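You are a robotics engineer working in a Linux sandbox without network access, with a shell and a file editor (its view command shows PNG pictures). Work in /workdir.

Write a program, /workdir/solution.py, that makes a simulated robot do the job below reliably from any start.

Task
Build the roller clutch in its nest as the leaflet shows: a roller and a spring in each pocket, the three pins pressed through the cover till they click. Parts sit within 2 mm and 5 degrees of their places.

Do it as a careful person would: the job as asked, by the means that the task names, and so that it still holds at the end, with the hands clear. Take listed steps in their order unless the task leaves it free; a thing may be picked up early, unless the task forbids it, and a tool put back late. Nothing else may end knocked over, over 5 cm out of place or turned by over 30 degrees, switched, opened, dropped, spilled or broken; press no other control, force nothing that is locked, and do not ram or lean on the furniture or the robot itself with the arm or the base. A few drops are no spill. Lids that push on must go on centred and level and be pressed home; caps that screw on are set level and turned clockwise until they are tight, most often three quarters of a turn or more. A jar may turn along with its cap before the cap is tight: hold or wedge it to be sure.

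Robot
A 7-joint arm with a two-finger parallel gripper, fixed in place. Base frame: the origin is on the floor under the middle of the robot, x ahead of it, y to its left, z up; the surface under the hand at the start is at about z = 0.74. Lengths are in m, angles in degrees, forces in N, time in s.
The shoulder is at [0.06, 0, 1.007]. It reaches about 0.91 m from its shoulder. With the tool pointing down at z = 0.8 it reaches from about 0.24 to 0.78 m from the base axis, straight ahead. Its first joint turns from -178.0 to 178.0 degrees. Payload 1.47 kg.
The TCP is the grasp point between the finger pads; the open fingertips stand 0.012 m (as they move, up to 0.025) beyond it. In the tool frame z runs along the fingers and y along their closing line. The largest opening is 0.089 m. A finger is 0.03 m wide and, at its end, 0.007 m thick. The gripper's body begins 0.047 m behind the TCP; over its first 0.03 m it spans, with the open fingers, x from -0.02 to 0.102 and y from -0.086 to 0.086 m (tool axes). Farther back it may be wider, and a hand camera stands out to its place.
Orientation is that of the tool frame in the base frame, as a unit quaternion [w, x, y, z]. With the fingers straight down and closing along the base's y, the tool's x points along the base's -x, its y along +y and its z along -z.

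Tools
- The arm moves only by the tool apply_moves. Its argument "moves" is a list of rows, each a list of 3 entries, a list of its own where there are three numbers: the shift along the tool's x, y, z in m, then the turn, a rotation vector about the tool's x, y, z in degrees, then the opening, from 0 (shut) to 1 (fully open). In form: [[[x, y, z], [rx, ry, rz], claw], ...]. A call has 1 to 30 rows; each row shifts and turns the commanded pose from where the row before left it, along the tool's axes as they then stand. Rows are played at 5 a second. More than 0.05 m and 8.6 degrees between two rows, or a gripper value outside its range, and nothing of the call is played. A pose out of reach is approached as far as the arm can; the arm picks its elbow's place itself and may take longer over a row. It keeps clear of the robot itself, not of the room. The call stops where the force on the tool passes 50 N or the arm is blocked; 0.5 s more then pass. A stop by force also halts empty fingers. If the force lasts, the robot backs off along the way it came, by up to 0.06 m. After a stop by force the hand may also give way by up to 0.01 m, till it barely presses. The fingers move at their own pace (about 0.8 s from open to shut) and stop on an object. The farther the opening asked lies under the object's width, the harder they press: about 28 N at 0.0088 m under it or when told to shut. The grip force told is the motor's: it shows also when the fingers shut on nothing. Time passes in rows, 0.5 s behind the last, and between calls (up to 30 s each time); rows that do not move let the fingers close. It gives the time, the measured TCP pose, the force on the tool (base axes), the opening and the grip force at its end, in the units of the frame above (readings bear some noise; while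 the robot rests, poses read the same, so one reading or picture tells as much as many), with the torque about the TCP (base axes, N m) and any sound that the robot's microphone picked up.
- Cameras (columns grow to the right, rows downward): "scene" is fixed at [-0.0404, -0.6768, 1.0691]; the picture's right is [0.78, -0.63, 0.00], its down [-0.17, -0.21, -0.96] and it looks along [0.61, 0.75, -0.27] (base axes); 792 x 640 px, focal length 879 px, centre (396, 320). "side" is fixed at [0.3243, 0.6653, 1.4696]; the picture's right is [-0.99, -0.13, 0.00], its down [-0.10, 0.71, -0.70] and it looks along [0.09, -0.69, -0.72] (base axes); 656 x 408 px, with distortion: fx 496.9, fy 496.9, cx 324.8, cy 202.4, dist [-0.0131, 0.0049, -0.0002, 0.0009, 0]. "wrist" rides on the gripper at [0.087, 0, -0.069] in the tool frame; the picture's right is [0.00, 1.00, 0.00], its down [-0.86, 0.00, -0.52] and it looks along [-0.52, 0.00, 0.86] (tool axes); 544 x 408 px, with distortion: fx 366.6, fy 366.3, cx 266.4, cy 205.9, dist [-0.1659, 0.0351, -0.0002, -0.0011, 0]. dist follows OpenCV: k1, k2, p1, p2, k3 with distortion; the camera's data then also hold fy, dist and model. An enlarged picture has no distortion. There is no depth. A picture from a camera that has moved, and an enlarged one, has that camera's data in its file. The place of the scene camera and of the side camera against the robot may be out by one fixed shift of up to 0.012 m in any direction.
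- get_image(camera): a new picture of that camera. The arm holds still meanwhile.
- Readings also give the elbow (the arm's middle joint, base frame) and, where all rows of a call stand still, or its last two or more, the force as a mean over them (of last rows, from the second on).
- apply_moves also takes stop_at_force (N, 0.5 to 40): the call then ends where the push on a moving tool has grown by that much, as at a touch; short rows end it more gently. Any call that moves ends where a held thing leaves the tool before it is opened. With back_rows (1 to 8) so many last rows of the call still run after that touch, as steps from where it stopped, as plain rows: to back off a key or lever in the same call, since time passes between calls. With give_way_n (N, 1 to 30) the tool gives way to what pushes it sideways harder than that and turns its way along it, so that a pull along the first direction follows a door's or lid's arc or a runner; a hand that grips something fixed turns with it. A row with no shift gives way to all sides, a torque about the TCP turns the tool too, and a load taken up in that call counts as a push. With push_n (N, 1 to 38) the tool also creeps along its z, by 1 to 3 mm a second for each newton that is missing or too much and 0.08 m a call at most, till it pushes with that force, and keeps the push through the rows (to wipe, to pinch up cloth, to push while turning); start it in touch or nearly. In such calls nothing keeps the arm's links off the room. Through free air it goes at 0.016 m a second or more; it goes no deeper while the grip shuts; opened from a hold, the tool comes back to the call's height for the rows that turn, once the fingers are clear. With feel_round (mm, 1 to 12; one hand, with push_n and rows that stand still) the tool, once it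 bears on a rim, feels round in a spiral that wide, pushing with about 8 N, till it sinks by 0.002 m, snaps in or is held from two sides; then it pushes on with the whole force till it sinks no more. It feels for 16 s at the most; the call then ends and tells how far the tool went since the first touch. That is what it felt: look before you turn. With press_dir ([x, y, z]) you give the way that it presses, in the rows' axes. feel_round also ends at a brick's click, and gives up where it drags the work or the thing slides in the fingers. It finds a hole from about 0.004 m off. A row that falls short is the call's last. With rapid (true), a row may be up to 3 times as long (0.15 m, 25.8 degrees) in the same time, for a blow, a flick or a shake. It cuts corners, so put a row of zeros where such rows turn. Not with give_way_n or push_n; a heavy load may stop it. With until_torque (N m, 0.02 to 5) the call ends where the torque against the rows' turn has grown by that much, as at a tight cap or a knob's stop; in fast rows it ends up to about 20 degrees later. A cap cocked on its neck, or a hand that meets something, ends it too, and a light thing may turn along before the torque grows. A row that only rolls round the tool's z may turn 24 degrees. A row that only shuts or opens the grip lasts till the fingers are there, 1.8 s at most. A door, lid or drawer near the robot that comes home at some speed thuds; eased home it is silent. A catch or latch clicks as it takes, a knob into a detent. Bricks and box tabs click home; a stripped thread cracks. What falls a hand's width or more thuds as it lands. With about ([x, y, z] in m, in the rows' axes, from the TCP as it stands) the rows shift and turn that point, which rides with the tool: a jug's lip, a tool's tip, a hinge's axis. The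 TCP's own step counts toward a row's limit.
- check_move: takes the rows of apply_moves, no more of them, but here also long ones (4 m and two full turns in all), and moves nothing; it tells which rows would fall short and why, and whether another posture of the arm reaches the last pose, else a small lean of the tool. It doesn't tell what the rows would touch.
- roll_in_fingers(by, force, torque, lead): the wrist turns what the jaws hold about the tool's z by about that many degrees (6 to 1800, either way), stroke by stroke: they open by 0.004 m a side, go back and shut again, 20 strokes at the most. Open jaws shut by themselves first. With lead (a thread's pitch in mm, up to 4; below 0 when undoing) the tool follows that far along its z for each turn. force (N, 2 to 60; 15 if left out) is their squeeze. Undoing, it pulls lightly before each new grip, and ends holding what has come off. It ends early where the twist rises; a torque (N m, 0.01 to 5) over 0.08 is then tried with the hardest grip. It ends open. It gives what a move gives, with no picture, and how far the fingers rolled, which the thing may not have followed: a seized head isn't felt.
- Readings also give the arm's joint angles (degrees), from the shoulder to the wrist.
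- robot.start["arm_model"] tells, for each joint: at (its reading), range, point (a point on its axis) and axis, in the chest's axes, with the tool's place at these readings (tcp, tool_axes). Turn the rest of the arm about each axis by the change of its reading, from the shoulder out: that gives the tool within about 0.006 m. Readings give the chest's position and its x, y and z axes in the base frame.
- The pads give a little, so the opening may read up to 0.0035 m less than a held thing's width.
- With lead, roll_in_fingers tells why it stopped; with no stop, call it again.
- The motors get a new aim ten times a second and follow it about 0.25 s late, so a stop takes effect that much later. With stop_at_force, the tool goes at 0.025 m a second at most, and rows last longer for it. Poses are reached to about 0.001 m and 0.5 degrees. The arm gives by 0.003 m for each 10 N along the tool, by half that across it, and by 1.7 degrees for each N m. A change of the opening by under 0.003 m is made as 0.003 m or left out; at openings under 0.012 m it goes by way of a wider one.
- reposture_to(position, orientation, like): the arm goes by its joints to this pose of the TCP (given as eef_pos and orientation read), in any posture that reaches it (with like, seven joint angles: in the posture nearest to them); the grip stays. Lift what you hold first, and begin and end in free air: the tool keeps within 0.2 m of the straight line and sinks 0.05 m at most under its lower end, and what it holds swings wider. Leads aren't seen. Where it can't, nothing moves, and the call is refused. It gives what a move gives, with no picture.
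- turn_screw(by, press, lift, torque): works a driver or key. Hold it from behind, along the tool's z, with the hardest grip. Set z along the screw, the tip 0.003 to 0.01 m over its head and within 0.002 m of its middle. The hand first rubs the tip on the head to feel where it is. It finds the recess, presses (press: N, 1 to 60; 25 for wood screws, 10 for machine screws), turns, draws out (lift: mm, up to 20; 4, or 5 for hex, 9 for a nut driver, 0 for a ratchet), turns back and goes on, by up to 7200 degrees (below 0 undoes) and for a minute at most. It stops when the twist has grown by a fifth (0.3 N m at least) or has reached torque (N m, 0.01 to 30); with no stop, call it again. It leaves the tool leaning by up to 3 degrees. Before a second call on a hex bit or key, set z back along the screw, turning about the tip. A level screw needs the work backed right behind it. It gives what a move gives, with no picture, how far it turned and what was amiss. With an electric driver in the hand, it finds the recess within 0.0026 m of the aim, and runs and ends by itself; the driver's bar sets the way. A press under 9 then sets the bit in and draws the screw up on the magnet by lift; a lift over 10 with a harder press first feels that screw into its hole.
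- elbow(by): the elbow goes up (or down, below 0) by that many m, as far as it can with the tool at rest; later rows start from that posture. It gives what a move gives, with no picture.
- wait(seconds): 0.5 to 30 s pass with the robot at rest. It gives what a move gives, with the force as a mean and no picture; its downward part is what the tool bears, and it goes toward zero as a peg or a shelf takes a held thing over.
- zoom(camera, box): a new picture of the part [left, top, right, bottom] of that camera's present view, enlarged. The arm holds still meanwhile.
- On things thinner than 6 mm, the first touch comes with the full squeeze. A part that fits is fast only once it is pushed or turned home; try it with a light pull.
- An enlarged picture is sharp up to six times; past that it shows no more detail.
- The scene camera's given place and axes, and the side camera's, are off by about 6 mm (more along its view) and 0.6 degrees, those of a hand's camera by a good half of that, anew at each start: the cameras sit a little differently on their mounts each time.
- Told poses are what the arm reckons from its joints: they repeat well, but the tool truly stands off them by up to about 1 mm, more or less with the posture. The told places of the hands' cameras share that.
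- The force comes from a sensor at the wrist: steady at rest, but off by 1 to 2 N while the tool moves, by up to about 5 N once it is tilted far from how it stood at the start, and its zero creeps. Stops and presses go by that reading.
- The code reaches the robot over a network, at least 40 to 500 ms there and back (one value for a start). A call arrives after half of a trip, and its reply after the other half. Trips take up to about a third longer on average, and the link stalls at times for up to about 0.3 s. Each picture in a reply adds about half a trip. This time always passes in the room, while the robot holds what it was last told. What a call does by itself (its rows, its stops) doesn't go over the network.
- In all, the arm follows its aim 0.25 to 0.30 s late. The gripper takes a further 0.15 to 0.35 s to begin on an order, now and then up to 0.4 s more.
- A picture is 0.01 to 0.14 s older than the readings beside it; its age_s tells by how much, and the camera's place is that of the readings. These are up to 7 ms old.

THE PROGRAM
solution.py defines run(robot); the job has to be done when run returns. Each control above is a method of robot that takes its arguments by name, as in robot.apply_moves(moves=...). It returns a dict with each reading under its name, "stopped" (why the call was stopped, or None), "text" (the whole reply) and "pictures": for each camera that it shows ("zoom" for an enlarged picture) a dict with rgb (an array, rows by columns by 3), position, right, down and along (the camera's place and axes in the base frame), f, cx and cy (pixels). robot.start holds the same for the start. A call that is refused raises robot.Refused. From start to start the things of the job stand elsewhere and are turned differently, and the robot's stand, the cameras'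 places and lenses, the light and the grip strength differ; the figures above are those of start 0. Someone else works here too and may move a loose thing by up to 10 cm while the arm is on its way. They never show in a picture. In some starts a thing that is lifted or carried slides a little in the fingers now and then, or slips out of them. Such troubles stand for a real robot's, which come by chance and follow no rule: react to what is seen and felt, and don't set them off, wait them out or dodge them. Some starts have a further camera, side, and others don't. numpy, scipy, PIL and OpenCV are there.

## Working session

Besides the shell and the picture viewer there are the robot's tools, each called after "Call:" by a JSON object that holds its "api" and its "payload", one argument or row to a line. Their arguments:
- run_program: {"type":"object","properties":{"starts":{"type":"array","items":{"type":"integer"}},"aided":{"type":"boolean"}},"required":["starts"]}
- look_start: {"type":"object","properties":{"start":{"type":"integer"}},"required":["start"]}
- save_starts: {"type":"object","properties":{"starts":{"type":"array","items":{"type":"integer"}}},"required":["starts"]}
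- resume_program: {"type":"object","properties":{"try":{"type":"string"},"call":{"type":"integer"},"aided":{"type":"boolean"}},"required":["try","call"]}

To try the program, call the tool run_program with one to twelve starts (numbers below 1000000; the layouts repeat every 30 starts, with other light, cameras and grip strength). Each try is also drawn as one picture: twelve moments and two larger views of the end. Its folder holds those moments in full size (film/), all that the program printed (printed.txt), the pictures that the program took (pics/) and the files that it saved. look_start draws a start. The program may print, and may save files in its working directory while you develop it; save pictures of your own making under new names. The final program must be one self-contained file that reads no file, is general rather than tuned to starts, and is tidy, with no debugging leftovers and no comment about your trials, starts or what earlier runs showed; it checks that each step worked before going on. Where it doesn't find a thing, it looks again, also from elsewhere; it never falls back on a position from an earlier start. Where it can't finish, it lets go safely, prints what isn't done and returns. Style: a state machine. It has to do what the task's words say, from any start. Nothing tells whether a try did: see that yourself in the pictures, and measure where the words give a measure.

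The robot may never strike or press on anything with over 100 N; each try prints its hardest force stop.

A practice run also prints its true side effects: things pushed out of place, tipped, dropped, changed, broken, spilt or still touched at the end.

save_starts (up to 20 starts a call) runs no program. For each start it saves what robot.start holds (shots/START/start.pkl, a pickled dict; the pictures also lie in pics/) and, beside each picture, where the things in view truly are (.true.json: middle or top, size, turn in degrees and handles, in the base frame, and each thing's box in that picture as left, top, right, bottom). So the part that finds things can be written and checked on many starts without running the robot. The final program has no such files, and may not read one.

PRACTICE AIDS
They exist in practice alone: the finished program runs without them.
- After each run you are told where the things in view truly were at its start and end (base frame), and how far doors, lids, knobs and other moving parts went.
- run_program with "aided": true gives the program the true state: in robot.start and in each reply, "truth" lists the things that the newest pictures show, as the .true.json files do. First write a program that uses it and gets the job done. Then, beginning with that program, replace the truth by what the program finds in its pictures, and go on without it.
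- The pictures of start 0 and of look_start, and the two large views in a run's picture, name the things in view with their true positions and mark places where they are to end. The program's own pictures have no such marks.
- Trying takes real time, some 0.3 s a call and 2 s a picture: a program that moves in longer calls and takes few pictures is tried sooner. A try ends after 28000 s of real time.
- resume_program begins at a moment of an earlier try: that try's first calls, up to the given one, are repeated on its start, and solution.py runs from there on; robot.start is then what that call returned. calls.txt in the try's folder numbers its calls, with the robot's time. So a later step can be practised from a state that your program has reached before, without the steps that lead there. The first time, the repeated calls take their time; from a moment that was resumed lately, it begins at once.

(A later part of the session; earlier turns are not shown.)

View /workdir/pics/a.png

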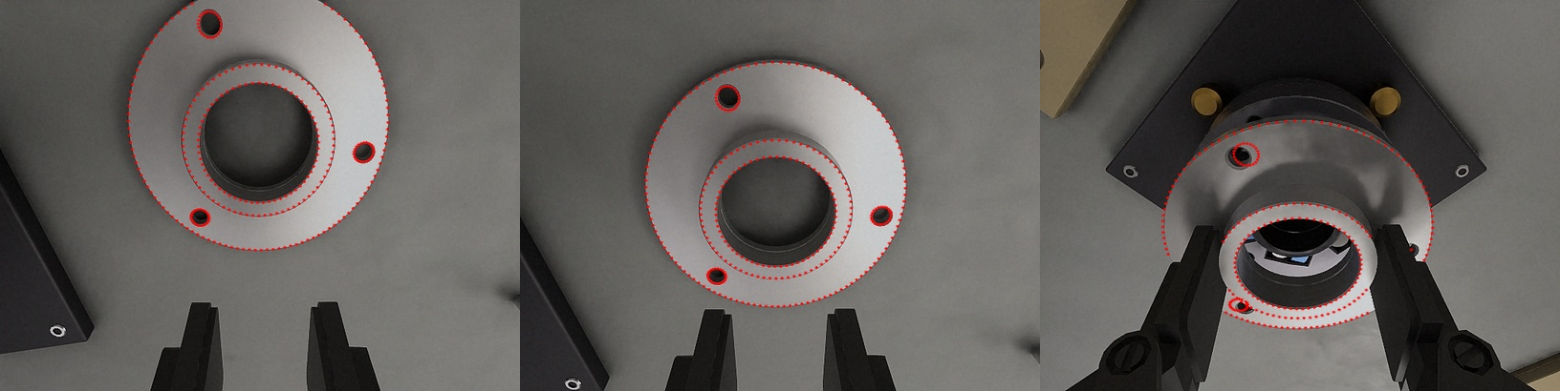

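```bash
cd /workdir && grep -n -A45 "^approach.*cover14" runs/023_start23/log.txt | cut -c1-230 | head -90; ls runs/023_start23 | head; ls runs/023_start23/pics | wc -l
```

```text
548:approach #509 cover14
549-   #510 t753.4 apply_moves n5 {'rapid': True} p[533.9 -53.   98. ] e[-0.9 -0.4  0.3] w26.0 F[-0.5, 0.7, -0.1] J[9, 12, -16, 125, 4, 43, 0] 
550-   #512 t755.1 apply_moves n3 {'rapid': True} p[555.4 -55.8  89.7] e[-0.7  0.5 -0.1] w26.0 F[-0.7, 0.3, -0.3] J[11, 17, -18, 120, 7, 43, -1] 
551-  inspect cover [575.  -58.6   7.7] y12 t0 s0.77 foot -0.8 moved [-0.7  1.2 -0.6] true[575. -58.   8.] y-26.0 t0
552-  grasp fit [575.04 -58.56  30.1 ] tw-4 pitch0.0 c0.01 o67
553-pick #513 cover14
554-   #514 t757.7 apply_moves n5 {'rapid': True} p[574.6 -58.5  40.5] e[-0.4  0.1 -0.4] w67.2 F[-0.4, 0.4, -0.1] J[9, 25, -16, 117, 11, 38, -4] 
555-   #515 t759.8 apply_moves n7 {'stop_at_force': 4} p[575.1 -58.9  30.4] e[ 0.  -0.3  0.3] w67.2 F[-0.6, 0.6, -0.3] J[9, 27, -15, 117, 11, 37, -4] 
556-   #516 t762.1 apply_moves n3  p[575.1 -58.6  30.6] e[ 0.  -0.   0.5] w55.7 F[-0.7, 0.6, 1.0] J[9, 27, -15, 117, 12, 37, -4] 
557-carry #516 cover14
558-   #517 t765.7 apply_moves n14 {'rapid': False} p[569.3 119.4 100.4] e[ 1.   0.1 -0.2] w54.9 F[-0.3, 0.2, -4.0] J[16, 19, -3, 114, 1, 46, -33] 
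559-  held exp[-0.07  0.   30.59] dfoot[0.81 0.05 0.2 ] dmid[0.77 0.08 0.2 ] rot[ 0.17  0.27 -0.15] s0.48 true[ 0.3 -0.7  1. ] t0
560-insert #518 cover14
561-   #519 t767.4 apply_moves n3 {'rapid': False} p[568.8 118.9  91.2] e[ 0.5 -0.4  0.1] w54.9 F[-0.5, 0.3, -4.0] J[16, 19, -3, 115, 1, 44, -33] 
562-   #520 t769.2 apply_moves n16 {'stop_at_force': 4} p[568.7 119.   87.3] e[ 0.3 -0.2 13.7] w54.9 F[-0.5, 0.3, -3.5] J[16, 20, -3, 115, 1, 44, -33] stopped in row 6: the force on the tool changed by as much as was asked; the co
563-   #521 t770.6 apply_moves n3  p[568.6 119.1  86.3] e[-0.1  0.1  0.5] w54.9 F[-0.6, 0.3, -3.7] J[16, 20, -3, 115, 1, 44, -33] 
564-   #522 t772.0 apply_moves n3  p[568.5 119.1  85. ] e[-0.1  0.   0.7] w54.9 F[-0.5, 0.4, -3.9] J[16, 20, -3, 115, 1, 44, -33] 
565-   #523 t773.4 apply_moves n3  p[568.6 119.   83.3] e[ 0.  -0.1  0.5] w54.9 F[-0.6, 0.2, -3.8] J[16, 20, -3, 115, 1, 43, -33] 
566-   #524 t774.7 apply_moves n3  p[568.7 119.   81.6] e[ 0.2 -0.2  0.3] w54.9 F[-0.5, 0.4, -3.7] J[16, 20, -3, 115, 1, 43, -33] 
567-   #525 t776.0 apply_moves n3  p[568.5 118.7  80.7] e[-0.  -0.5  0.9] w54.9 F[-0.2, 0.3, -3.8] J[16, 20, -3, 115, 1, 43, -33] 
568-   #526 t777.5 apply_moves n3  p[568.5 119.   78.6] e[-0.  -0.2  0.3] w54.9 F[-0.5, 0.3, -3.8] J[16, 21, -3, 115, 1, 43, -33] 
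569-   #527 t778.9 apply_moves n3  p[568.4 119.   77.5] e[-0.  -0.3  0.7] w54.9 F[-0.6, 0.5, -3.6] J[16, 21, -3, 115, 1, 42, -33] 
570-   #528 t780.2 apply_moves n3  p[568.3 119.3  76. ] e[-0.1 -0.   0.7] w54.9 F[-0.8, 0.1, -2.7] J[16, 21, -3, 115, 1, 42, -33] 
571-   #529 t781.6 apply_moves n3  p[568.8 119.3  76.1] e[0.5 0.  2.3] w54.9 F[0.4, 0.2, 0.4] J[16, 21, -3, 115, 1, 42, -33] 
572-   #530 t782.9 apply_moves n3  p[568.4 119.4  76.1] e[0.3 0.2 3.8] w54.9 F[-0.7, 1.3, 3.4] J[16, 21, -3, 115, 1, 42, -33] 
573-   #531 t784.3 apply_moves n3  p[568.6 119.5  76. ] e[0.4 0.1 5.2] w54.9 F[-2.6, 0.1, 6.2] J[16, 21, -3, 115, 1, 42, -33] 
574-   #532 t785.6 apply_moves n3  p[568.7 119.6  75.9] e[1.  0.3 6.6] w54.9 F[-2.1, -0.7, 8.5] J[16, 21, -3, 115, 1, 42, -33] 
575-   #533 t787.0 apply_moves n3  p[568.7 119.6  75.9] e[1.4 0.5 8.1] w54.9 F[-3.2, -1.0, 10.4] J[16, 21, -3, 115, 1, 42, -33] 
576-   #534 t788.3 apply_moves n3  p[568.7 119.6  75.9] e[1.9 0.8 8.1] w54.9 F[-1.2, 0.0, 9.8] J[16, 21, -3, 115, 1, 42, -33] 
577-   #535 t790.6 apply_moves n3  p[567.9 119.5  75.9] e[1.1 0.7 8.1] w54.9 F[-0.7, 0.3, -2.9] J[16, 21, -3, 115, 1, 42, -33] 
578-   #536 t792.5 apply_moves n3  p[568.4 119.5  76.2] e[1.6 0.7 8.4] w56.0 F[-0.7, 0.4, 0.1] J[16, 21, -3, 115, 1, 42, -33] 
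579-   #537 t794.3 apply_moves n3  p[568.4 119.5  76.1] e[1.6 0.7 8.3] w61.9 F[-0.7, 0.5, -0.1] J[16, 21, -3, 115, 1, 42, -33] 
580-   #538 t795.4 apply_moves n2 {'rapid': False} p[566.5 118.9  92.9] e[-0.3  0.1  0.6] w61.9 F[-0.4, 0.4, -0.2] J[16, 19, -3, 115, 1, 44, -33] 
581-  reached 45.3 offset [0. 0.] slant 0
582-press #538 cover14
583-   #539 t797.4 apply_moves n3  p[566.5 118.9  92.8] e[-0.2  0.1  0.3] w42.0 F[-0.2, 0.5, -0.1] J[16, 19, -3, 115, 1, 44, -33] 
584-   #540 t799.4 apply_moves n6 {'rapid': True} p[568.4 119.  104.1] e[ 0.1 -0.2  0.9] w42.0 F[-0.3, 0.4, -0.2] J[20, 18, -7, 114, 3, 47, -2] 
585-   #541 t801.6 apply_moves n7 {'stop_at_force': 4} p[568.3 119.7  89.3] e[-0.   0.5 -0. ] w42.0 F[-0.5, 0.5, 0.0] J[20, 20, -7, 114, 3, 45, -2] 
586-   #542 t804.0 apply_moves n9 {'stop_at_force': 4} p[568.4 119.4  85.3] e[0.1 0.2 3. ] w42.0 F[-1.0, 0.0, 1.0] J[20, 20, -7, 115, 3, 44, -2] stopped in row 9: the force on the tool changed by as much as was asked; the commande
587-   #543 t805.2 apply_moves n2 {'rapid': False} p[568.7 118.8 109.8] e[ 0.4 -0.4 -0.5] w42.0 F[-0.6, 0.4, -0.3] J[20, 18, -7, 114, 3, 47, -2] 
588-  proud 0.0 clicks 0
589-check #543 cover14
590-   #544 t806.6 apply_moves n3 {'rapid': True} p[510.1 105.2 109.9] e[-0.1 -0.4 -0.2] w26.0 F[-0.4, 0.3, 0.2] J[21, 0, -8, 145, 0, 14, 0] 
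591-  seat cover14 1 d[ 0.6  0.1 -0.2] y0.0 s0.58 true[0.6 0.6 0.5] y-34 t0
592-  housing [568.42 119.81] yaw89.99 z-0.2 s0.58
593-approach #545 pin15
calls.txt
film
film.png
log.txt
o0075_part0.jpg
o0075_part1.jpg
o0080_held.jpg
o0097_part0.jpg
o0097_part1.jpg
o0102_held.jpg
1506
```

```bash
cd /workdir && for r in 023_start25 023_start26 023_start23; do echo == $r; awk '/^insert.*pin/{f=1} /^(press|check|recover)/{f=0} f' runs/$r/log.txt | sed 's/J\[.*\]//' | cut -c1-130 | head -48; done
```

```text
== 023_start25
insert #640 pin15
   #641 t1129.7 apply_moves n3 {'rapid': False} p[585.8 111.7  95.6] e[0.1 0.3 0.3] w11.9 F[0.1, -0.3, 0.0]  
   #642 t1132.5 apply_moves n18 {'stop_at_force': 4} p[585.9 112.3  87.6] e[ 0.2  0.9 11.4] w11.9 F[0.2, 0.9, -0.6]  stopped in ro
   #643 t1134.1 apply_moves n3  p[586.  112.2  87.6] e[ 0.1 -0.3  1.5] w11.9 F[-2.0, 1.5, 2.3]  
   #644 t1135.6 apply_moves n3  p[586.  112.3  87.5] e[ 0.5 -0.6  2.9] w11.9 F[-2.0, 0.6, 3.6]  
   #645 t1137.2 apply_moves n3  p[585.9 112.2  85.4] e[ 0.8 -0.9  2.3] w11.9 F[-1.1, 1.0, 3.1]  
   #646 t1138.9 apply_moves n3  p[585.9 112.2  84.7] e[ 1.2 -1.2  3.1] w11.9 F[-1.1, 0.8, 3.1]  
   #647 t1140.5 apply_moves n3  p[585.8 112.3  83.3] e[ 1.4 -1.3  3.2] w11.9 F[-0.9, 0.2, 4.3]  
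   #648 t1142.1 apply_moves n3  p[585.8 112.3  83.3] e[ 1.6 -1.4  3.2] w11.9 F[-1.0, 0.1, 4.1]  
   #649 t1143.7 apply_moves n3  p[585.8 112.3  83.2] e[ 1.8 -1.5  3.1] w11.9 F[-0.7, -0.1, 4.1]  
   #650 t1145.2 apply_moves n3  p[585.8 112.3  83.2] e[ 1.9 -1.5  3.1] w11.9 F[-0.8, 0.0, 4.4]  
   #651 t1146.8 apply_moves n3  p[585.8 112.3  83.2] e[ 2.1 -1.6  3.1] w11.9 F[-0.9, 0.0, 4.1]  
   #652 t1148.8 apply_moves n3  p[585.9 112.2  83.3] e[ 2.2 -1.7  3.2] w11.9 F[-0.4, 0.1, 0.2]  
   #653 t1151.0 apply_moves n3  p[586.  112.2  83.3] e[ 2.3 -1.7  3.2] w13.6 F[-0.2, -0.2, 0.2]  
   #654 t1152.7 apply_moves n3  p[586.  112.2  83.3] e[ 2.3 -1.7  3.2] w18.4 F[-0.1, -0.4, 0.1]  
   #655 t1154.1 apply_moves n2 {'rapid': False} p[583.8 112.6 101.1] e[ 0.1 -1.3  0.7] w18.4 F[-0.1, -0.2, -0.3]  
  reached 40.5 offset [0. 0.] slant 0
insert #692 pin16
   #693 t1224.0 apply_moves n3 {'rapid': False} p[521.1  61.5  96.3] e[ 0.2 -0.1 -0.3] w11.9 F[0.1, 0.0, -0.1]  
   #694 t1226.9 apply_moves n18 {'stop_at_force': 4} p[521.6  61.6  88.5] e[ 0.7 -0.1 11.4] w11.9 F[0.2, 0.3, -0.5]  stopped in ro
   #695 t1228.5 apply_moves n3  p[521.6  61.6  88.5] e[ 0.  -0.1  1.5] w11.9 F[-1.2, -0.2, 2.9]  
   #696 t1230.0 apply_moves n3  p[521.6  61.6  88.3] e[ 0.3 -0.1  2.8] w11.9 F[-1.9, -0.2, 4.1]  
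   #697 t1231.6 apply_moves n3  p[521.5  61.6  86.6] e[ 0.6 -0.   2.6] w11.9 F[-0.5, 0.6, 3.9]  
   #698 t1233.2 apply_moves n3  p[521.4  61.6  85.7] e[ 0.7 -0.1  3.2] w11.9 F[-0.5, 0.7, 4.1]  
   #699 t1234.8 apply_moves n3  p[521.3  61.8  84.1] e[0.7 0.  3.1] w11.9 F[-0.1, -0.4, 4.6]  
   #700 t1236.8 apply_moves n3  p[521.2  61.8  84.2] e[0.6 0.  3.2] w11.9 F[-0.2, 0.6, 0.5]  
   #701 t1238.9 apply_moves n3  p[521.2  61.8  84.1] e[0.6 0.  3.1] w13.6 F[-0.4, 0.4, 0.2]  
   #702 t1240.9 apply_moves n3  p[521.2  61.8  84.1] e[0.6 0.  3.1] w18.4 F[-0.2, 0.3, 0.1]  
   #703 t1242.3 apply_moves n2 {'rapid': False} p[520.3  61.8 101. ] e[-0.3  0.1  0.5] w18.4 F[-0.3, -0.1, 0.1]  
  reached 40.0 offset [0. 0.] slant 0
insert #725 pin17
   #726 t1280.3 apply_moves n3 {'rapid': False} p[597.1  31.5  96. ] e[-0.3 -0.1  0.1] w11.9 F[-0.4, 0.1, 0.2]  
   #727 t1282.7 apply_moves n18 {'stop_at_force': 4} p[596.9  31.3  91.3] e[-0.5 -0.3 14.9] w11.9 F[-0.9, -0.2, 0.0]  stopped in r
   #728 t1284.2 apply_moves n3  p[597.   31.2  91.5] e[ 0.2 -0.1  1.7] w11.9 F[-1.3, -0.4, 2.2]  
   #729 t1285.8 apply_moves n3  p[596.6  30.9  89.7] e[ 0.1 -0.4  1.4] w11.9 F[-1.1, -0.2, 1.4]  
   #730 t1287.3 apply_moves n3  p[596.3  31.2  88.8] e[-0. -0.  2.] w11.9 F[-1.6, -0.1, 2.4]  
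   #731 t1288.9 apply_moves n3  p[596.6  31.1  87.7] e[ 0.5 -0.1  2.4] w11.9 F[-2.2, -0.2, 4.7]  
   #732 t1290.5 apply_moves n3  p[596.6  31.   86.2] e[ 0.9 -0.2  2.4] w11.9 F[-1.8, -0.3, 3.4]  
   #733 t1292.1 apply_moves n3  p[596.4  31.1  85.2] e[ 1.1 -0.1  2.9] w11.9 F[0.1, 0.2, 3.2]  
   #734 t1293.7 apply_moves n3  p[596.3  30.9  83.8] e[ 0.9 -0.3  3. ] w11.9 F[-0.6, 0.3, 4.7]  
   #735 t1295.7 apply_moves n3  p[596.4  30.9  83.8] e[ 1.  -0.3  3. ] w11.9 F[0.1, -0.1, 0.5]  
   #736 t1297.8 apply_moves n3  p[596.3  30.8  83.8] e[ 0.9 -0.4  3. ] w13.3 F[-0.3, -0.2, 0.4]  
   #737 t1299.8 apply_moves n3  p[596.3  30.8  83.8] e[ 0.9 -0.4  3. ] w19.0 F[-0.2, -0.1, 0.3]  
   #738 t1301.1 apply_moves n2 {'rapid': False} p[595.7  31.2 100.9] e[ 0.3 -0.   0.3] w19.0 F[-0.5, 0.2, 0.1]  
  reached 40.4 offset [0. 0.] slant 0
== 023_start26
insert #499 pin15
   #500 t794.2 apply_moves n3 {'rapid': False} p[635.4 164.1  96.5] e[-0.7 -0.1 -0.1] w12.0 F[0.1, -0.2, 0.4]  
   #501 t796.8 apply_moves n18 {'stop_at_force': 4} p[635.9 164.6  88.7] e[-0.1  0.4 11.6] w12.0 F[-0.2, 0.3, 0.2]  stopped in row
   #502 t798.2 apply_moves n3  p[635.9 164.6  88.7] e[ 0.1 -0.1  1.5] w12.0 F[-1.0, 0.0, 2.6]  
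   #503 t799.6 apply_moves n3  p[635.9 164.6  88.7] e[ 0.3 -0.1  3. ] w12.0 F[-1.6, -0.4, 4.5]  
   #504 t801.0 apply_moves n3  p[635.6 164.7  86.7] e[ 0.3 -0.   2.5] w12.0 F[0.2, 0.4, 4.3]  
   #505 t802.4 apply_moves n3  p[635.6 164.7  85. ] e[ 0.3 -0.1  2.3] w12.0 F[-0.5, 0.0, 3.7]  
   #506 t804.3 apply_moves n3  p[635.4 164.6  84.4] e[ 0.1 -0.2  1.7] w12.0 F[-0.4, -0.4, 3.4]  
   #507 t806.2 apply_moves n3  p[635.1 164.3  83.4] e[-0.2 -0.5  0.7] w13.6 F[-0.2, -0.1, 0.4]  
   #508 t808.1 apply_moves n3  p[635.1 164.3  83.3] e[-0.2 -0.5  0.6] w18.4 F[-0.3, 0.2, 0.3]  
   #509 t809.3 apply_moves n2 {'rapid': False} p[635.  164.3 101.4] e[-0.3 -0.5  0.1] w18.4 F[-0.1, -0.3, 0.4]  
  reached 40.9 offset [0. 0.] slant 0
insert #532 pin16
   #533 t847.2 apply_moves n3 {'rapid': False} p[571.6 113.3  96.1] e[0.3 0.  0.2] w12.0 F[-0.5, -0.2, 0.4]  
   #534 t849.8 apply_moves n18 {'stop_at_force': 4} p[571.3 113.9  88.3] e[ 0.   0.6 11.9] w12.0 F[0.1, 0.5, 1.3]  stopped in row 
   #535 t851.2 apply_moves n3  p[571.4 113.8  88.3] e[ 0.  -0.2  1.5] w12.0 F[-1.8, 1.4, 3.5]  
   #536 t852.6 apply_moves n3  p[571.7 113.9  88.1] e[ 0.6 -0.4  2.8] w12.0 F[-1.7, 0.5, 4.3]  
   #537 t854.0 apply_moves n3  p[571.5 114.1  85.6] e[ 0.6 -0.3  1.8] w12.0 F[-0.1, 0.8, 3.9]  
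   #538 t855.4 apply_moves n3  p[571.6 114.   84.5] e[ 0.8 -0.6  2.2] w12.0 F[-0.2, 1.0, 3.8]  
   #539 t856.8 apply_moves n3  p[571.5 114.2  83.4] e[ 0.7 -0.6  2.6] w12.0 F[-1.5, -0.9, 5.1]  
   #540 t858.2 apply_moves n3  p[571.4 114.1  83.4] e[ 0.9 -0.7  2.6] w12.0 F[0.3, -0.1, 3.9]  
   #541 t860.4 apply_moves n3  p[571.3 114.1  82.7] e[ 0.8 -0.7  1.9] w12.0 F[0.8, 0.0, 3.9]  
   #542 t862.3 apply_moves n3  p[570.6 114.4  80.5] e[ 0.1 -0.4 -0.3] w13.2 F[-0.3, -0.2, 0.5]  
   #543 t864.1 apply_moves n3  p[570.6 114.4  80.6] e[ 0.1 -0.4 -0.2] w19.2 F[-0.1, 0.0, 0.6]  
   #544 t865.3 apply_moves n2 {'rapid': False} p[570.5 114.2 101.6] e[ 0.  -0.6  0.6] w19.2 F[-0.1, -0.1, 0.3]  
  reached 40.0 offset [0. 0.] slant 0
insert #566 pin17
   #567 t900.4 apply_moves n3 {'rapid': False} p[648.1  83.8  95.8] e[-0.   0.1 -0.4] w12.0 F[-0.1, 0.1, 0.5]  
   #568 t902.6 apply_moves n18 {'stop_at_force': 4} p[648.3  83.7  92.4] e[ 0.2  0.  15.7] w12.0 F[-0.4, -0.1, 0.5]  stopped in ro
   #569 t904.0 apply_moves n3  p[648.4  83.8  92.6] e[0.1 0.1 1.7] w12.0 F[-1.1, 0.0, 3.0]  
   #570 t905.5 apply_moves n3  p[648.3  83.7  92.3] e[ 0.1 -0.   2.9] w12.0 F[-2.2, -0.1, 6.2]  
   #571 t906.9 apply_moves n3  p[648.2  83.5  92.1] e[ 0.4 -0.2  4.2] w12.0 F[-3.1, -0.3, 7.9]  
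   #572 t908.4 apply_moves n3  p[647.7  83.6  92.1] e[ 0.5 -0.   5.7] w12.0 F[-2.1, -0.7, 8.6]  
   #573 t909.8 apply_moves n3  p[647.3  83.6  87.3] e[0.5 0.1 2.4] w12.0 F[0.6, -0.9, 3.8]  
   #574 t911.2 apply_moves n3  p[647.4  83.6  84.7] e[0.5 0.2 1.3] w12.0 F[-0.8, -0.1, 3.8]  
   #575 t912.6 apply_moves n3  p[647.2  83.4  83.9] e[ 0.5 -0.   2. ] w12.0 F[-0.9, 0.1, 4.4]  
   #576 t915.0 apply_moves n3  p[647.2  83.4  83.9] e[ 0.5 -0.   2. ] w12.0 F[0.2, -0.1, 0.8]  
   #577 t917.0 apply_moves n3  p[647.2  83.4  83.9] e[ 0.5 -0.   2. ] w12.8 F[0.1, -0.1, 0.6]  
   #578 t918.6 apply_moves n3  p[647.2  83.4  83.9] e[ 0.5 -0.   2. ] w18.8 F[0.0, 0.0, 0.6]  
   #579 t919.8 apply_moves n2 {'rapid': False} p[646.6  83.4 101.4] e[-0.1 -0.  -0.1] w18.8 F[-0.1, 0.0, 0.4]  
  reached 40.2 offset [0. 0.] slant 0
== 023_start23
insert #555 pin15
   #556 t826.5 apply_moves n3 {'rapid': False} p[586.  163.5  96.8] e[-0.6  0.1  0.3] w12.0 F[-0.5, 0.4, -0.3]  
   #557 t828.3 apply_moves n18 {'stop_at_force': 4} p[586.6 163.4  94.1] e[ 0.  -0.  17.1] w12.0 F[-0.3, 0.5, 0.1]  stopped in row
   #558 t829.7 apply_moves n3  p[586.7 163.4  94.1] e[ 0.1 -0.   1.5] w12.0 F[-0.5, 0.3, 2.4]  
   #559 t831.0 apply_moves n3  p[586.8 163.5  94.1] e[0.3 0.1 3. ] w12.0 F[-2.1, -0.1, 6.0]  
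   #560 t832.4 apply_moves n3  p[587.  163.6  94.1] e[0.8 0.2 4.5] w12.0 F[-1.4, 0.4, 7.1]  
   #561 t833.8 apply_moves n3  p[587.2 163.7  93.9] e[1.2 0.3 5.8] w12.0 F[-2.2, -0.1, 9.8]  
   #562 t835.1 apply_moves n3  p[587.2 163.9  93.8] e[1.6 0.6 7.2] w12.0 F[-1.4, -0.4, 10.8]  
   #563 t836.5 apply_moves n3  p[587.7 164.8  93.4] e[2.3 1.6 8.3] w12.0 F[-1.7, 0.5, 12.7]  
   #564 t837.8 apply_moves n3  p[587.9 165.4  92.5] e[2.8 2.2 8.9] w12.0 F[-1.9, 1.2, 13.8]  
   #565 t839.0 apply_moves n2 {'rapid': False} p[585.5 163.5  96.1] e[ 0.4  0.3 -0.4] w12.0 F[-0.4, 0.3, -0.3]  
   #566 t840.3 apply_moves n3 {'rapid': False} p[586.4 163.9  96.2] e[-0.5 -0.3 -0.3] w12.0 F[-0.7, 0.4, -0.2]  
   #567 t842.4 apply_moves n18 {'stop_at_force': 4} p[587.3 164.5  92.2] e[ 0.4  0.3 15.2] w12.0 F[-0.9, 0.5, -0.1]  stopped in ro
   #568 t843.8 apply_moves n3  p[587.1 164.4  92.1] e[-0.1 -0.1  1.4] w12.0 F[-1.7, 0.2, 3.6]  
   #569 t845.1 apply_moves n3  p[587.2 164.5  92.1] e[0.1 0.  2.9] w12.0 F[-2.3, 0.1, 5.2]  
   #570 t846.5 apply_moves n3  p[587.3 164.5  92.1] e[0.6 0.1 4.4] w12.0 F[-2.0, 0.7, 6.3]  
   #571 t847.9 apply_moves n3  p[587.5 164.8  92.1] e[1.1 0.3 5.9] w12.0 F[-2.2, -0.3, 9.0]  
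   #572 t849.3 apply_moves n3  p[587.7 165.   92. ] e[1.6 0.7 7.3] w12.0 F[-1.8, -0.1, 10.1]  
   #573 t850.6 apply_moves n3  p[587.5 165.   91.9] e[1.7 0.8 8.7] w12.0 F[-1.5, 0.4, 12.7]  
   #574 t852.0 apply_moves n3  p[587.6 165.5  91.2] e[2.  1.3 9.5] w12.0 F[-1.7, 0.4, 13.0]  
   #575 t853.3 apply_moves n3  p[587.7 164.7  89.3] e[2.3 0.5 9.1] w12.0 F[-1.5, 0.8, 13.2]  
   #576 t854.7 apply_moves n3  p[587.8 165.5  87.6] e[2.6 1.2 8.9] w12.0 F[-1.1, 0.5, 13.1]  
   #577 t856.0 apply_moves n3  p[587.5 165.2  86.6] e[2.5 1.  9.4] w12.0 F[-0.4, 0.4, 12.9]  
   #578 t857.4 apply_moves n3  p[587.8 165.3  84.5] e[2.8 1.  8.8] w11.5 F[-1.0, 0.2, 12.9]  
   #579 t859.1 apply_moves n3  p[588.2 165.8  84.6] e[3.2 1.5 8.9] w11.5 F[-0.6, 0.2, 0.6]  
   #580 t861.1 apply_moves n3  p[587.8 165.8  84.7] e[2.8 1.5 9. ] w12.3 F[-0.5, 0.3, 0.2]  
   #581 t862.6 apply_moves n3  p[587.8 165.7  84.7] e[2.8 1.4 9. ] w18.5 F[-0.6, 0.4, 0.2]  
   #582 t863.9 apply_moves n2 {'rapid': False} p[584.6 164.4  94.7] e[-0.4  0.2 -0.1] w18.5 F[-0.8, 0.4, -0.2]  
  reached 40.5 offset [ 0.8 -0. ] slant 0
insert #668 pin15
   #669 t979.0 apply_moves n3 {'rapid': False} p[584.8 162.5  96. ] e[-0.2 -0.3 -0.1] w12.0 F[-1.0, 0.5, -0.1]  
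   #670 t980.8 apply_moves n18 {'stop_at_force': 4} p[584.9 162.4  93.6] e[-0.1 -0.3 17. ] w12.0 F[-1.0, 0.5, 0.7]  stopped in row
   #671 t982.1 apply_moves n3  p[584.9 162.5  93.6] e[-0.   0.1  1.5] w12.0 F[-1.5, 0.3, 3.0]  
   #672 t983.5 apply_moves n3  p[585.1 162.6  93.6] e[0.3 0.2 3. ] w12.0 F[-3.0, -0.1, 6.3]  
   #673 t984.9 apply_moves n3  p[585.1 162.7  93.5] e[0.7 0.4 4.4] w12.0 F[-2.1, 0.3, 7.4]  
   #674 t986.2 apply_moves n3  p[585.4 162.8  93.5] e[1.2 0.5 5.9] w12.0 F[-2.9, 0.2, 10.4]  
   #675 t987.5 apply_moves n3  p[585.6 163.   93.5] e[1.8 0.8 7.4] w12.0 F[-2.3, 0.7, 11.6]  
   #676 t988.9 apply_moves n3  p[585.8 164.7  92.4] e[2.3 2.4 7.8] w12.0 F[-1.4, 1.6, 12.5]  
   #677 t990.2 apply_moves n3  p[585.5 164.7  92.3] e[2.1 2.2 9.2] w12.0 F[-1.2, 1.6, 13.4]  
   #678 t991.6 apply_moves n3  p[585.6 165.8  90. ] e[2.2 3.1 8.4] w12.0 F[-2.1, 2.7, 12.8]  
   #679 t992.9 apply_moves n3  p[585.1 166.7  88.5] e[1.9 3.6 8.4] w12.0 F[-2.6, 3.0, 12.1]  
   #680 t994.2 apply_moves n3  p[583.4 164.7  82.6] e[0.6 1.1 4. ] w12.0 F[-3.0, 0.9, 7.8]  
   #681 t995.6 apply_moves n3  p[583.4 164.8  82.6] e[0.9 1.1 4. ] w12.0 F[-2.3, 0.6, 7.4]  
   #682 t996.9 apply_moves n3  p[583.2 164.8  82.5] e[1.  1.  3.9] w12.0 F[-0.9, 1.6, 6.6]  
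   #683 t998.7 apply_moves n3  p[583.1 164.7  82.6] e[0.9 0.9 4. ] w12.0 F[-0.8, 0.5, 0.5]  
   #684 t1000.6 apply_moves n3  p[583.2 164.6  82.6] e[1.  0.8 4. ] w12.9 F[-0.7, 0.2, 0.2]  
   #685 t1002.3 apply_moves n3  p[583.2 164.6  82.5] e[1.  0.8 3.9] w18.8 F[-0.8, 0.2, 0.1]  
   #686 t1003.5 apply_moves n2 {'rapid': False} p[581.8 163.8  99.7] e[-0.4  0.1  0.1] w18.8 F[-1.2, 0.6, -0.1]  
```

```bash
cd /workdir && awk '/^approach.*pin17/{f=1} f' runs/023_start1/log.txt | grep -v "^   #" | cut -c1-260 | head -90
```

```text
approach #568 pin17
  inspect pin [463.3 203.9   5.9] y-78 t80 s0.38 foot 0.6 moved [ 1.9  0.7 -0.4] 
  wider pin [462.7 204.1   6.2] y-76 t82 s0.56 foot 0.7 moved [ 1.2  1.  -0.1] 
  grasp shift [461.16 195.35  27.03] tw-9 pitch0 c3.32 o36
pick #572 pin17
!! pick Mishap('the fingers met something on their way down to the pin')
recover #574 pin17
check #576 pin17
  housing [567.37 120.28] yaw89.40 z0.2 s0.63
  seat pin15 1 d[ 0.6  0.8 -0.3] y-0.0 s0.51
  seat pin16 1 d[-0.5  0.8 -0.6] y-0.0 s0.54 true[-0.9 -0.5  0.5] y15 t0
  seat pin17 0 d[-1.1  1.9  0. ] y0.0 s0.14
survey #578 pin17
search_housing #628 pin17
  stray pin [525.4 114.8  62.6] y180 t178 s0.43
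  parts pin [867.2 268.1  12.8] y-179 t168 s0.51 | pin [463.8 200.6   7.4] y119 t91 s0.51 | pin [869.  227.6   8.6] y-149 t59 s0.41 | pin [505.2 189.8   6.4] y-179 t86 s0.39 | roller [635.9  55.    7.2] y96 t83 s0.37 | pin [637.9 182.8   6.9] y-81 t94 s0.35 | 
approach #634 pin17
  inspect pin [525.5 114.7  63.4] y-180 t179 s0.47 foot 50.8 moved [ 0.1 -0.1  0.8] 
  grasp erect [506.1  121.76  87.6 ] tw145 pitch-27.0 c2.35 o14
pick #638 pin17
!! pick Mishap('the fingers closed to 0.0 mm, not on the pin')
recover #641 pin17
check #643 pin17
  housing [567.41 120.38] yaw89.28 z0.4 s0.60
  seat pin15 1 d[0.8 1.  0. ] y0.0 s0.53
  seat pin16 1 d[-0.6  0.9 -0.7] y-0.0 s0.71 true[-1.1 -0.4  0.5] y15 t0
  seat pin17 0 d[-1.3  1.6  0.1] y-0.0 s0.13
survey #645 pin17
search_housing #695 pin17
  stray pin [525.4 114.8  62.3] y180 t178 s0.43
  parts pin [464.1 201.1   6.9] y-80 t88 s0.44 | roller [632.6  49.7   7.1] y-180 t91 s0.40 | roller [633.8 185.1   7.9] y-0 t0 s0.32 | roller [499.9 185.9  10. ] y0 t0 s0.30 | pin [525.4 114.8  62.3] y180 t178 s0.43
survey #701 pin17
search_housing #750 pin17
  stray pin [525.4 114.5  62.7] y180 t178 s0.43
  parts roller [ 860.2 -258.2   10.2] y-46 t50 s0.55 | roller [463.6 197.7   7. ] y100 t90 s0.47 | roller [633.3 186.6   3.6] y-1 t87 s0.37 | pin [504.4 190.5   7.4] y167 t89 s0.37 | roller [635.5  55.    7.4] y97 t86 s0.36 | roller [ 792.5 -231.4    7.4] y-10
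approach #756 pin17
  inspect pin [525.4 114.8  63.7] y180 t179 s0.47 foot 51.0 moved [-0.   0.3  1. ] 
  grasp erect [506.05 121.81  87.63] tw145 pitch-27.0 c6.35 o16
pick #760 pin17
!! pick Mishap('the fingers closed to 0.0 mm, not on the pin')
recover #763 pin17
check #765 pin17
  housing [567.33 120.29] yaw89.31 z0.9 s0.61
  seat pin15 1 d[0.9 1.  0.1] y0.0 s0.51
  seat pin16 1 d[-0.5  0.9 -0.6] y0.0 s0.67 true[-1.  -0.5  0.5] y15 t0
  seat pin17 0 d[-0.1 -1.1 10. ] y-0.0 s0.13
survey #767 pin17
search_housing #819 pin17
  stray pin [525.6 114.5  63. ] y180 t178 s0.44
  parts pin [464.3 200.6   6.1] y-80 t87 s0.46 | roller [632.2  49.9   7.1] y180 t91 s0.39 | roller [632.9 186.4   3.3] y-1 t89 s0.38 | pin [880.3 252.8  12.5] y-0 t0 s0.38 | roller [502.8 187.1   5.2] y179 t94 s0.38 | roller [642.3 559.8   6.5] y-3 t84 s0.30 
approach #825 pin17
  inspect None foot  moved  
  wider None foot  moved  
approach #829 pin17
  inspect pin [462.5 200.5   6.3] y-61 t86 s0.49 foot 0.6 moved [-1.8 -0.   0.2] 
  grasp shift [461.77 202.4   26.85] tw86 pitch0 c3.64 o22
pick #833 pin17
set_down #836 pin17
  held exp[10.7  -0.01 22.1 ] dfoot[-0.69 -0.35 -1.35] dmid[-0.73 -0.15 -0.4 ] rot[-0.02  4.38 -0.94] s0.70
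approach #845 pin17
  inspect pin [433.6 227.7   6.3] y124 t89 s0.36 foot 0.4 moved [ 1.1 -0.1  0.6] 
  wider pin [433.7 228.    6.7] y123 t89 s0.36 foot 0.8 moved [1.2 0.2 1. ] 
!! approach Mishap('the pin is not where it was seen')
recover #849 pin17
check #851 pin17
  housing [567.41 120.57] yaw89.32 z0.2 s0.68
  seat pin15 1 d[ 0.6  1.  -0.4] y-0.0 s0.58
  seat pin16 1 d[-0.6  0.9 -0.7] y-0.0 s0.71 true[-1.2 -0.4  0.5] y15 t0
  seat pin17 0 d[-0.5 -1.1 10.1] y-0.0 s0.13
survey #853 pin17
search_housing #902 pin17
  stray pin [525.5 114.7  62.7] y-180 t178 s0.44
  parts pin [433.6 227.7   8.3] y-51 t90 s0.44 | roller [632.1  49.8   7.6] y180 t92 s0.41 | roller [632.3 185.3   3.5] y-175 t90 s0.40 | pin [504.5 189.7   6.7] y6 t92 s0.37 | pin [525.5 114.7  62.7] y-180 t178 s0.44
approach #908 pin17
  inspect pin [502.9 187.9  12.4] y0 t0 s0.15 foot -0.1 moved [-1.6 -1.8  5.7] 
  wider pin [502.3 182.9   7.2] y110 t89 s0.21 foot 1.3 moved [-2.1 -6.7  0.5] 
approach #912 pin17
  inspect pin [433.5 227.6   6.5] y161 t90 s0.41 foot 0.6 moved [-0.1 -0.2 -1.7] 
  wider pin [433.4 227.8   7.1] y-112 t90 s0.42 foot 1.1 moved [-0.2  0.1 -1.2] 
!! approach Mishap('the pin is not where it was seen')
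recover #916 pin17
check #918 pin17
  housing [567.67 120.38] yaw89.27 z0.3 s0.67
  seat pin15 1 d[ 0.7  1.  -0.4] y-0.0 s0.58
  seat pin16 1 d[-0.6  0.9 -0.7] y-0.0 s0.71 true[-1.1 -0.2  0.5] y15 t0
  seat pin17 0 d[-0.5 -1.1 10.1] y-0.0 s0.14
survey #920 pin17
search_housing #969 pin17
  stray pin [525.7 114.5  63.3] y-180 t178 s0.39
  parts pin [432.5 227.5   5.6] y120 t86 s0.48 | roller [855.7 230.6   5.6] y123 t89 s0.46 | pin [505.1 190.2   6.9] y-179 t87 s0.38 | roller [635.9  55.2   7.3] y97 t85 s0.36 | roller [636.2 185.6   7.8] y-92 t96 s0.36 | roller [832.7 224.7   9.8] y-0 t0 s0.3
```

```bash
cd /workdir && ls runs/023_start1/o0[5-9]*; cat dev/show.py | head -30; cat dev/mont.py
```

```text
runs/023_start1/o0505_part0.jpg
runs/023_start1/o0505_part1.jpg
runs/023_start1/o0512_held.jpg
runs/023_start1/o0541_part0.jpg
runs/023_start1/o0541_part1.jpg
runs/023_start1/o0547_held.jpg
runs/023_start1/o0572_part0.jpg
runs/023_start1/o0572_part1.jpg
runs/023_start1/o0638_part0.jpg
runs/023_start1/o0638_part1.jpg
runs/023_start1/o0760_part0.jpg
runs/023_start1/o0760_part1.jpg
runs/023_start1/o0833_part0.jpg
runs/023_start1/o0833_part1.jpg
runs/023_start1/o0838_held.jpg
runs/023_start1/o0849_part0.jpg
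runs/023_start1/o0849_part1.jpg
runs/023_start1/o0912_part0.jpg
runs/023_start1/o0912_part1.jpg
runs/023_start1/o0916_part0.jpg
runs/023_start1/o0916_part1.jpg
runs/023_start1/o0979_part0.jpg
runs/023_start1/o0979_part1.jpg
import sys,os; sys.path.insert(0,'/workdir/dev')
from lib import *; from mont import mont
run,cols,w=sys.argv[1],int(sys.argv[2]),int(sys.argv[3]); P=pics(run); fs=[]
for a in sys.argv[4:]:
    n=min(k for k in P if k>=int(a)); im=cv2.imread(P[n]); cv2.putText(im,str(n),(4,24),0,0.8,(0,255,255),2); fs.append(im)
if os.path.exists('/workdir/pics/a.png'): os.remove('/workdir/pics/a.png')
mont(fs,'/workdir/pics/a.png',cols,w); print(fs[0].shape)
import sys,cv2,numpy as np
def mont(files,out,cols=3,w=640):
    ims=[]
    for f in files:
        im=cv2.imread(f) if isinstance(f,str) else f
        s=w/im.shape[1]
        im=cv2.resize(im,(w,int(im.shape[0]*s)),interpolation=cv2.INTER_AREA if s<1 else cv2.INTER_CUBIC)
        if isinstance(f,str): cv2.putText(im,f.split('/')[-1][:-4],(4,14),0,0.45,(0,255,255),1)
        ims.append(im)
    h=max(i.shape[0] for i in ims)
    ims=[np.pad(i,((0,h-i.shape[0]),(0,0),(0,0))) for i in ims]
    while len(ims)%cols: ims.append(np.zeros_like(ims[0]))
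    cv2.imwrite(out,np.vstack([np.hstack(ims[i:i+cols]) for i in range(0,len(ims),cols)]))
if __name__=='__main__':
    mont(sys.argv[4:],sys.argv[1],int(sys.argv[2]),int(sys.argv[3]))
```

```bash
cd /workdir && R=runs/023_start1; python3 dev/mont.py pics/a.png 4 400 $R/o0572_part0.jpg $R/o0572_part1.jpg $R/o0833_part0.jpg $R/o0833_part1.jpg $R/o0849_part0.jpg $R/o0849_part1.jpg $R/o0916_part0.jpg $R/o0916_part1.jpg
```

```text
(no output)
```

View /workdir/pics/a.png

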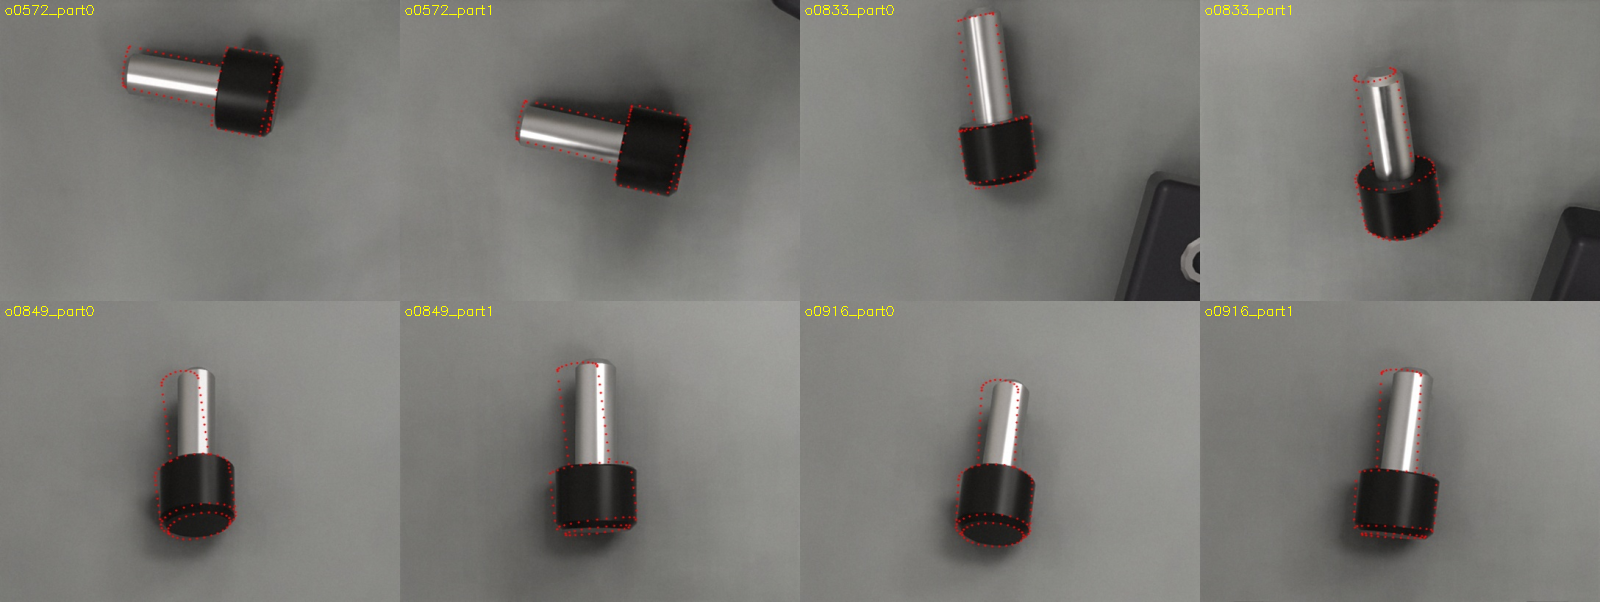

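```bash
cd /workdir && cp -r src src_v6 && cat dev/lib.py; cat dev/e12.py; cat dev/ed.py; cat dev/xp.py | head -40; cat dev/sum.py; df -h . | tail -1; du -sh runs
```

```text
import json,glob,cv2,numpy as np,pickle
def load(f):
    w=json.load(open(f[:-4]+'.json')); w['rgb']=cv2.imread(f)[...,::-1].copy(); return w
NAMES={'clutch roller':'roller','accordion spring':'spring','bronze thrust ring':'ring','inner race':'race','clutch cover':'cover','locking pin':'pin'}
def truth(s):
    T={}
    for f in glob.glob(f'/workdir/shots/{s%30}/pics/*.true.json'):
        for t in json.load(open(f))['things']:
            if t['name'] in NAMES: T[tuple(t['centre'])]=(NAMES[t['name']],np.array(t['centre'])*1e3-[0,0,740],t['yaw'],t['tilt'])
    return list(T.values())
def draw(v,shape,pose,im=None,col=(0,0,255)):
    im=v.rgb[...,::-1].copy() if im is None else im
    for u in v.trace(shape,pose)[1]: cv2.circle(im,tuple(np.int32(u*16)),14,col,-1,cv2.LINE_AA,4)
    return im
np.set_printoptions(precision=2,suppress=True,linewidth=150)
def pics(run):
    """call number -> picture file"""
    d=glob.glob(f'/workdir/runs/{run}')[0]
    calls=[int(l.split()[0]) for l in open(d+'/calls.txt') if l.split()[-1]=='zoom']
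    files=sorted(glob.glob(d+'/pics/*_zoom.png'),key=lambda f:int(f.split('/')[-1].split('_')[0]))
    return dict(zip(calls,files))
def run_setup(run,core):
    import re
    T=open(glob.glob(f'/workdir/runs/{run}')[0]+'/log.txt').read()
    g=re.search(r'calib \d+ \[(.*?)\] \[(.*?)\] \[(.*?)\] (\S+)',T); f=lambda s:np.array([float(x) for x in s.split()])
    err=core.Pose(f(g[1]),core.turn(*f(g[2]))); org=f(re.search(r'origin \[(.*?)\]',T)[1])
    H=core.Pose(f(g[3])*(1,1,0),core.turn(z=float(g[4]))); P=pics(run)
    def view(n):
        v=core.View(load(P[min(k for k in P if k>=n)]),err,org)
        for box in core.hand_boxes(26)[:6]: v.hide(v.tool(list(core.product(*zip(*box)))))
        return v
    return T,H,view
import sys,re,glob; sys.path.insert(0,'/workdir/dev')
import core; from core import *; from lib import *
def looks(run,kind):
    T,H,view=run_setup(run,core); n=0; P=sorted(pics(run))
    for l in T.splitlines():
        g=re.match(r'   #(\d+)',l)
        if g: n=int(g[1]); k=0
        g=re.match(r'  housing \[(.*?)\] yaw(\S+)',l)
        if g: H=Pose((*map(float,g[1].split()),0),turn(z=float(g[2])))
        g=re.match(r'  seat ([a-z]+)(\d+) (\d) .*true\[(.*?)\] y(\S+) t(\S+)',l)
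        if l.startswith('  seat'): k+=1
        if g and g[1]==kind: yield view(n+1+k),H@leaflet_seats()[int(g[2])].pose,float(g[5]),float(g[6]),g[4]
if __name__=='__main__':
  R=[]
  for d in sorted(glob.glob('/workdir/runs/018*')):
    for v,place,y,t,_ in looks(d.split('/')[-1],'spring'):
        sh=SHAPES['spring end']; a=match(v,sh,place,1.5,LEVEL)
        b=max((match(v,sh,place@Pose(axes=turn(z=s)),1.5,LEVEL) for s in(0,-5,5,10,-10)),key=lambda t:t[1])
        c=max((match(v,sh,place@Pose(axes=turn(z=s)),1.5,LEVEL*(1,1,1,1,1,3)) for s in(0,-5,5)),key=lambda t:t[1])
        R.append((y,*[wrap(p.yaw-place.yaw) for p,_ in(a,b,c)],a[1],b[1]))
  R=np.array(R); np.save('/tmp/R.npy',R)
  for y in np.unique(R[:,0]): r=R[R[:,0]==y]; print(y,len(r),'min',r[:,1:4].min(0),'max',r[:,1:4].max(0),r[:,4:].mean(0))
def sub(f,a,b,n=1):
    f='/workdir/'+f; s=open(f).read(); assert a in s,(f,a); open(f,'w').write(s.replace(a,b) if n==0 else s.replace(a,b,n))
def between(f,a,b,new):
    f='/workdir/'+f; s=open(f).read(); i=s.index(a); j=s.index(b,i+1) if b else len(s); open(f,'w').write(s[:i]+new+s[j:])

# ---- experiment harness
def setup(robot,housing,yaw,oz,err):
    j=Job(_R(robot)); _J[0]=j; a=j.arm
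    a.origin=vec(0,0,oz); a.resume(); a.mount_error=Pose(err); a.opening=26
    j.housing=Pose((*housing,0),turn(z=yaw)); _L['state']='x'
    j.bench=Bench.__new__(Bench); j.bench.hue=vec(0,0); j.bench.housing=j.housing
    j.bench.heights=np.where(from_point(j.housing.p)<51,44.,np.where(from_point(j.housing.p)<70,26.,12.))
    for s in j.seats[:14]: s.filled=s.felt=True
    return j
def report(j,ks):
    view=j.look_down(0,19,160); j.locate_housing(view)
    for k in ks: j.look_into(j.seats[k],view)
def corner(j,seat,x,y,z,lean,spin=0):
    j.seat=seat; yaw,side=j.fitting_turn()
    t=tool_pose((0,0,0),yaw+spin,-side*lean)
    c=t((side*15,0,fingertip(0)))
    return t.shifted((j.housing@seat.pose)((x,y,z))-c)
def stroke(j,k,y0,y1,spin,deep,x=0):
        a=j.arm; seat=j.seats[k]; a.grip(0)
        j.travel(corner(j,seat,x,y0,45,20))
        a.move(corner(j,seat,x,y0,22,20))
        a.feel(corner(j,seat,x,y0,16,20),force=2,stride=0.5)
        z=19+a.pose.p[2]-corner(j,seat,0,y0,19,20).p[2]; _p('  touch',k,y0,y1,spin,round(z,1))
        a.move(corner(j,seat,x,y0,z-deep,20))
        a.feel(corner(j,seat,x,y1,z-deep,20,spin),force=8,stride=0.5)
        a.move(corner(j,seat,x,y1,45,20,spin))
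        report(j,[k])
def brush(j,k):
    a=j.arm; seat=j.seat=j.seats[k]; a.grip(0); yaw,side=j.fitting_turn()
    def at(y,z): return tool_pose((j.housing@seat.pose)((8,y,20+z+fingertip(0))),yaw)
    j.travel(at(25,25)); a.move(at(25,3)); a.feel(at(25,-3),force=2,stride=0.5)
    z=a.pose.p[2]-at(25,0).p[2]; _p('  touch',z)
    a.move(at(25,z-0.6)); a.feel(at(7,z-0.6),force=8,stride=1); a.move(at(7,25))
    report(j,[k])
def run(robot):
    j=setup(robot,(567.25,-29.63),89.67,739.69,(0.13,-4.86,3.37)); a=j.arm
    for s in j.seats[7:]: s.filled=False
    report(j,[2,3,4,5,6])
    brush(j,6)
import sys,re,glob
for d in sorted(glob.glob(f'/workdir/runs/{sys.argv[1]}*')):
    A=open(d+'/log.txt').read().splitlines(); L=[l for l in A if not l.startswith('   #')]; T='\n'.join(L)
    print('==',d.split('/')[-1],L[-1][:60] if L[-1].startswith('cpu') else 'CUT '+L[-1][:100])
    cur='';out=[];st=''
    for i,l in enumerate(A):
        g=re.match(r'(\w+) #(\d+) (\w*)',l)
        if g: cur=g[3]; n=g[2]; st=g[1]
        if l.startswith('!!'): out.append(f'\n  !{cur}#{n} '+re.sub(r"; the commanded.*|Mishap|the move ended early |stopped in |[()']| out of the fingers",'',l[3:])[:80]+('*' if 'INJECTED' in A[i-1]+A[i-2] else ''))
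        if l.startswith('  MISSED'): out.append('['+re.sub(r'[ .]+',' ',l.strip())+']')
        g=re.match(r'  stray (.*) s(0\.(3[0-9]|[4-9].))',l)
        if g: out.append('['+re.sub(r' +',' ',l.strip())+']')
        if l.startswith('nudge'): out.append(f'[nudge {cur}]')
        if 'reposture' in l: out.append('[unwind]')
        g=re.match(r'  grasp (shift|erect).*pitch(\d+|-\d+)',l)
        if g: out.append(f'[{g[1]} {cur} p{g[2]}]')
        g=re.match(r'  held .*dfoot\[(.*?)\] dmid.*rot\[(.*?)\] s(\S+)(.*)',l)
        if g:
            a=[float(x) for x in g[1].split()]; r=[float(x) for x in g[2].split()]
            if abs(a[0]*.77+a[2]*.64)>1.5 or abs(a[2])>2.5 or abs(r[1])>3 or float(g[3])<0.35: out.append(f'[slid {cur}#{n} x{a[0]:.1f} z{a[2]:.1f} r{r[1]:.0f} s{g[3]}{re.sub(" +"," ",g[4])}]')
        g=re.match(r'  reached (\S+) offset \[(.*?)\] slant (\d+)',l)
        if g and (any(float(x) for x in g[2].split()) or g[3]!='0'): out.append(f'[{cur} {",".join(g[2].split())}{" slant" if g[3]!="0" else ""}]')
        g=re.match(r'  proud (\S+)',l)
        if g and abs(float(g[1]))>0.9: out.append(f'[{cur} PROUD {g[1]}]')
        g=re.match(r'  inspect (None|.* s0.[0-3])',l)
        if g: out.append(f'[unseen {cur}#{n}]')
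    o=[];last=None;c=0
    for x in out+['']:
        k=re.sub(r'#\d+','',x)
        if k==last: c+=1; continue
        if c: o.append(f'x{c+1}')
        o.append(x); last=k; c=0
    print(' ',' '.join(o)[:1500])
    P={};Q={}
    for g in re.finditer(r'seat (\w+) 1 d\[(.*?)\] y(\S+) s\S+(?: true.*y(\S+))?',T): P[g[1]]=g
    print('  t',*[g[2].split()[1] for k,g in P.items() if k[:2]=='ro'],'| yaw',*[g[3]+(f'({g[4]})' if g[4] else '') for k,g in P.items() if k[0] in'sc'],'| snaps',T.count("'snap'"))
/dev/vda        252G  5.6G   76G   7% /
4.1G	runs
```

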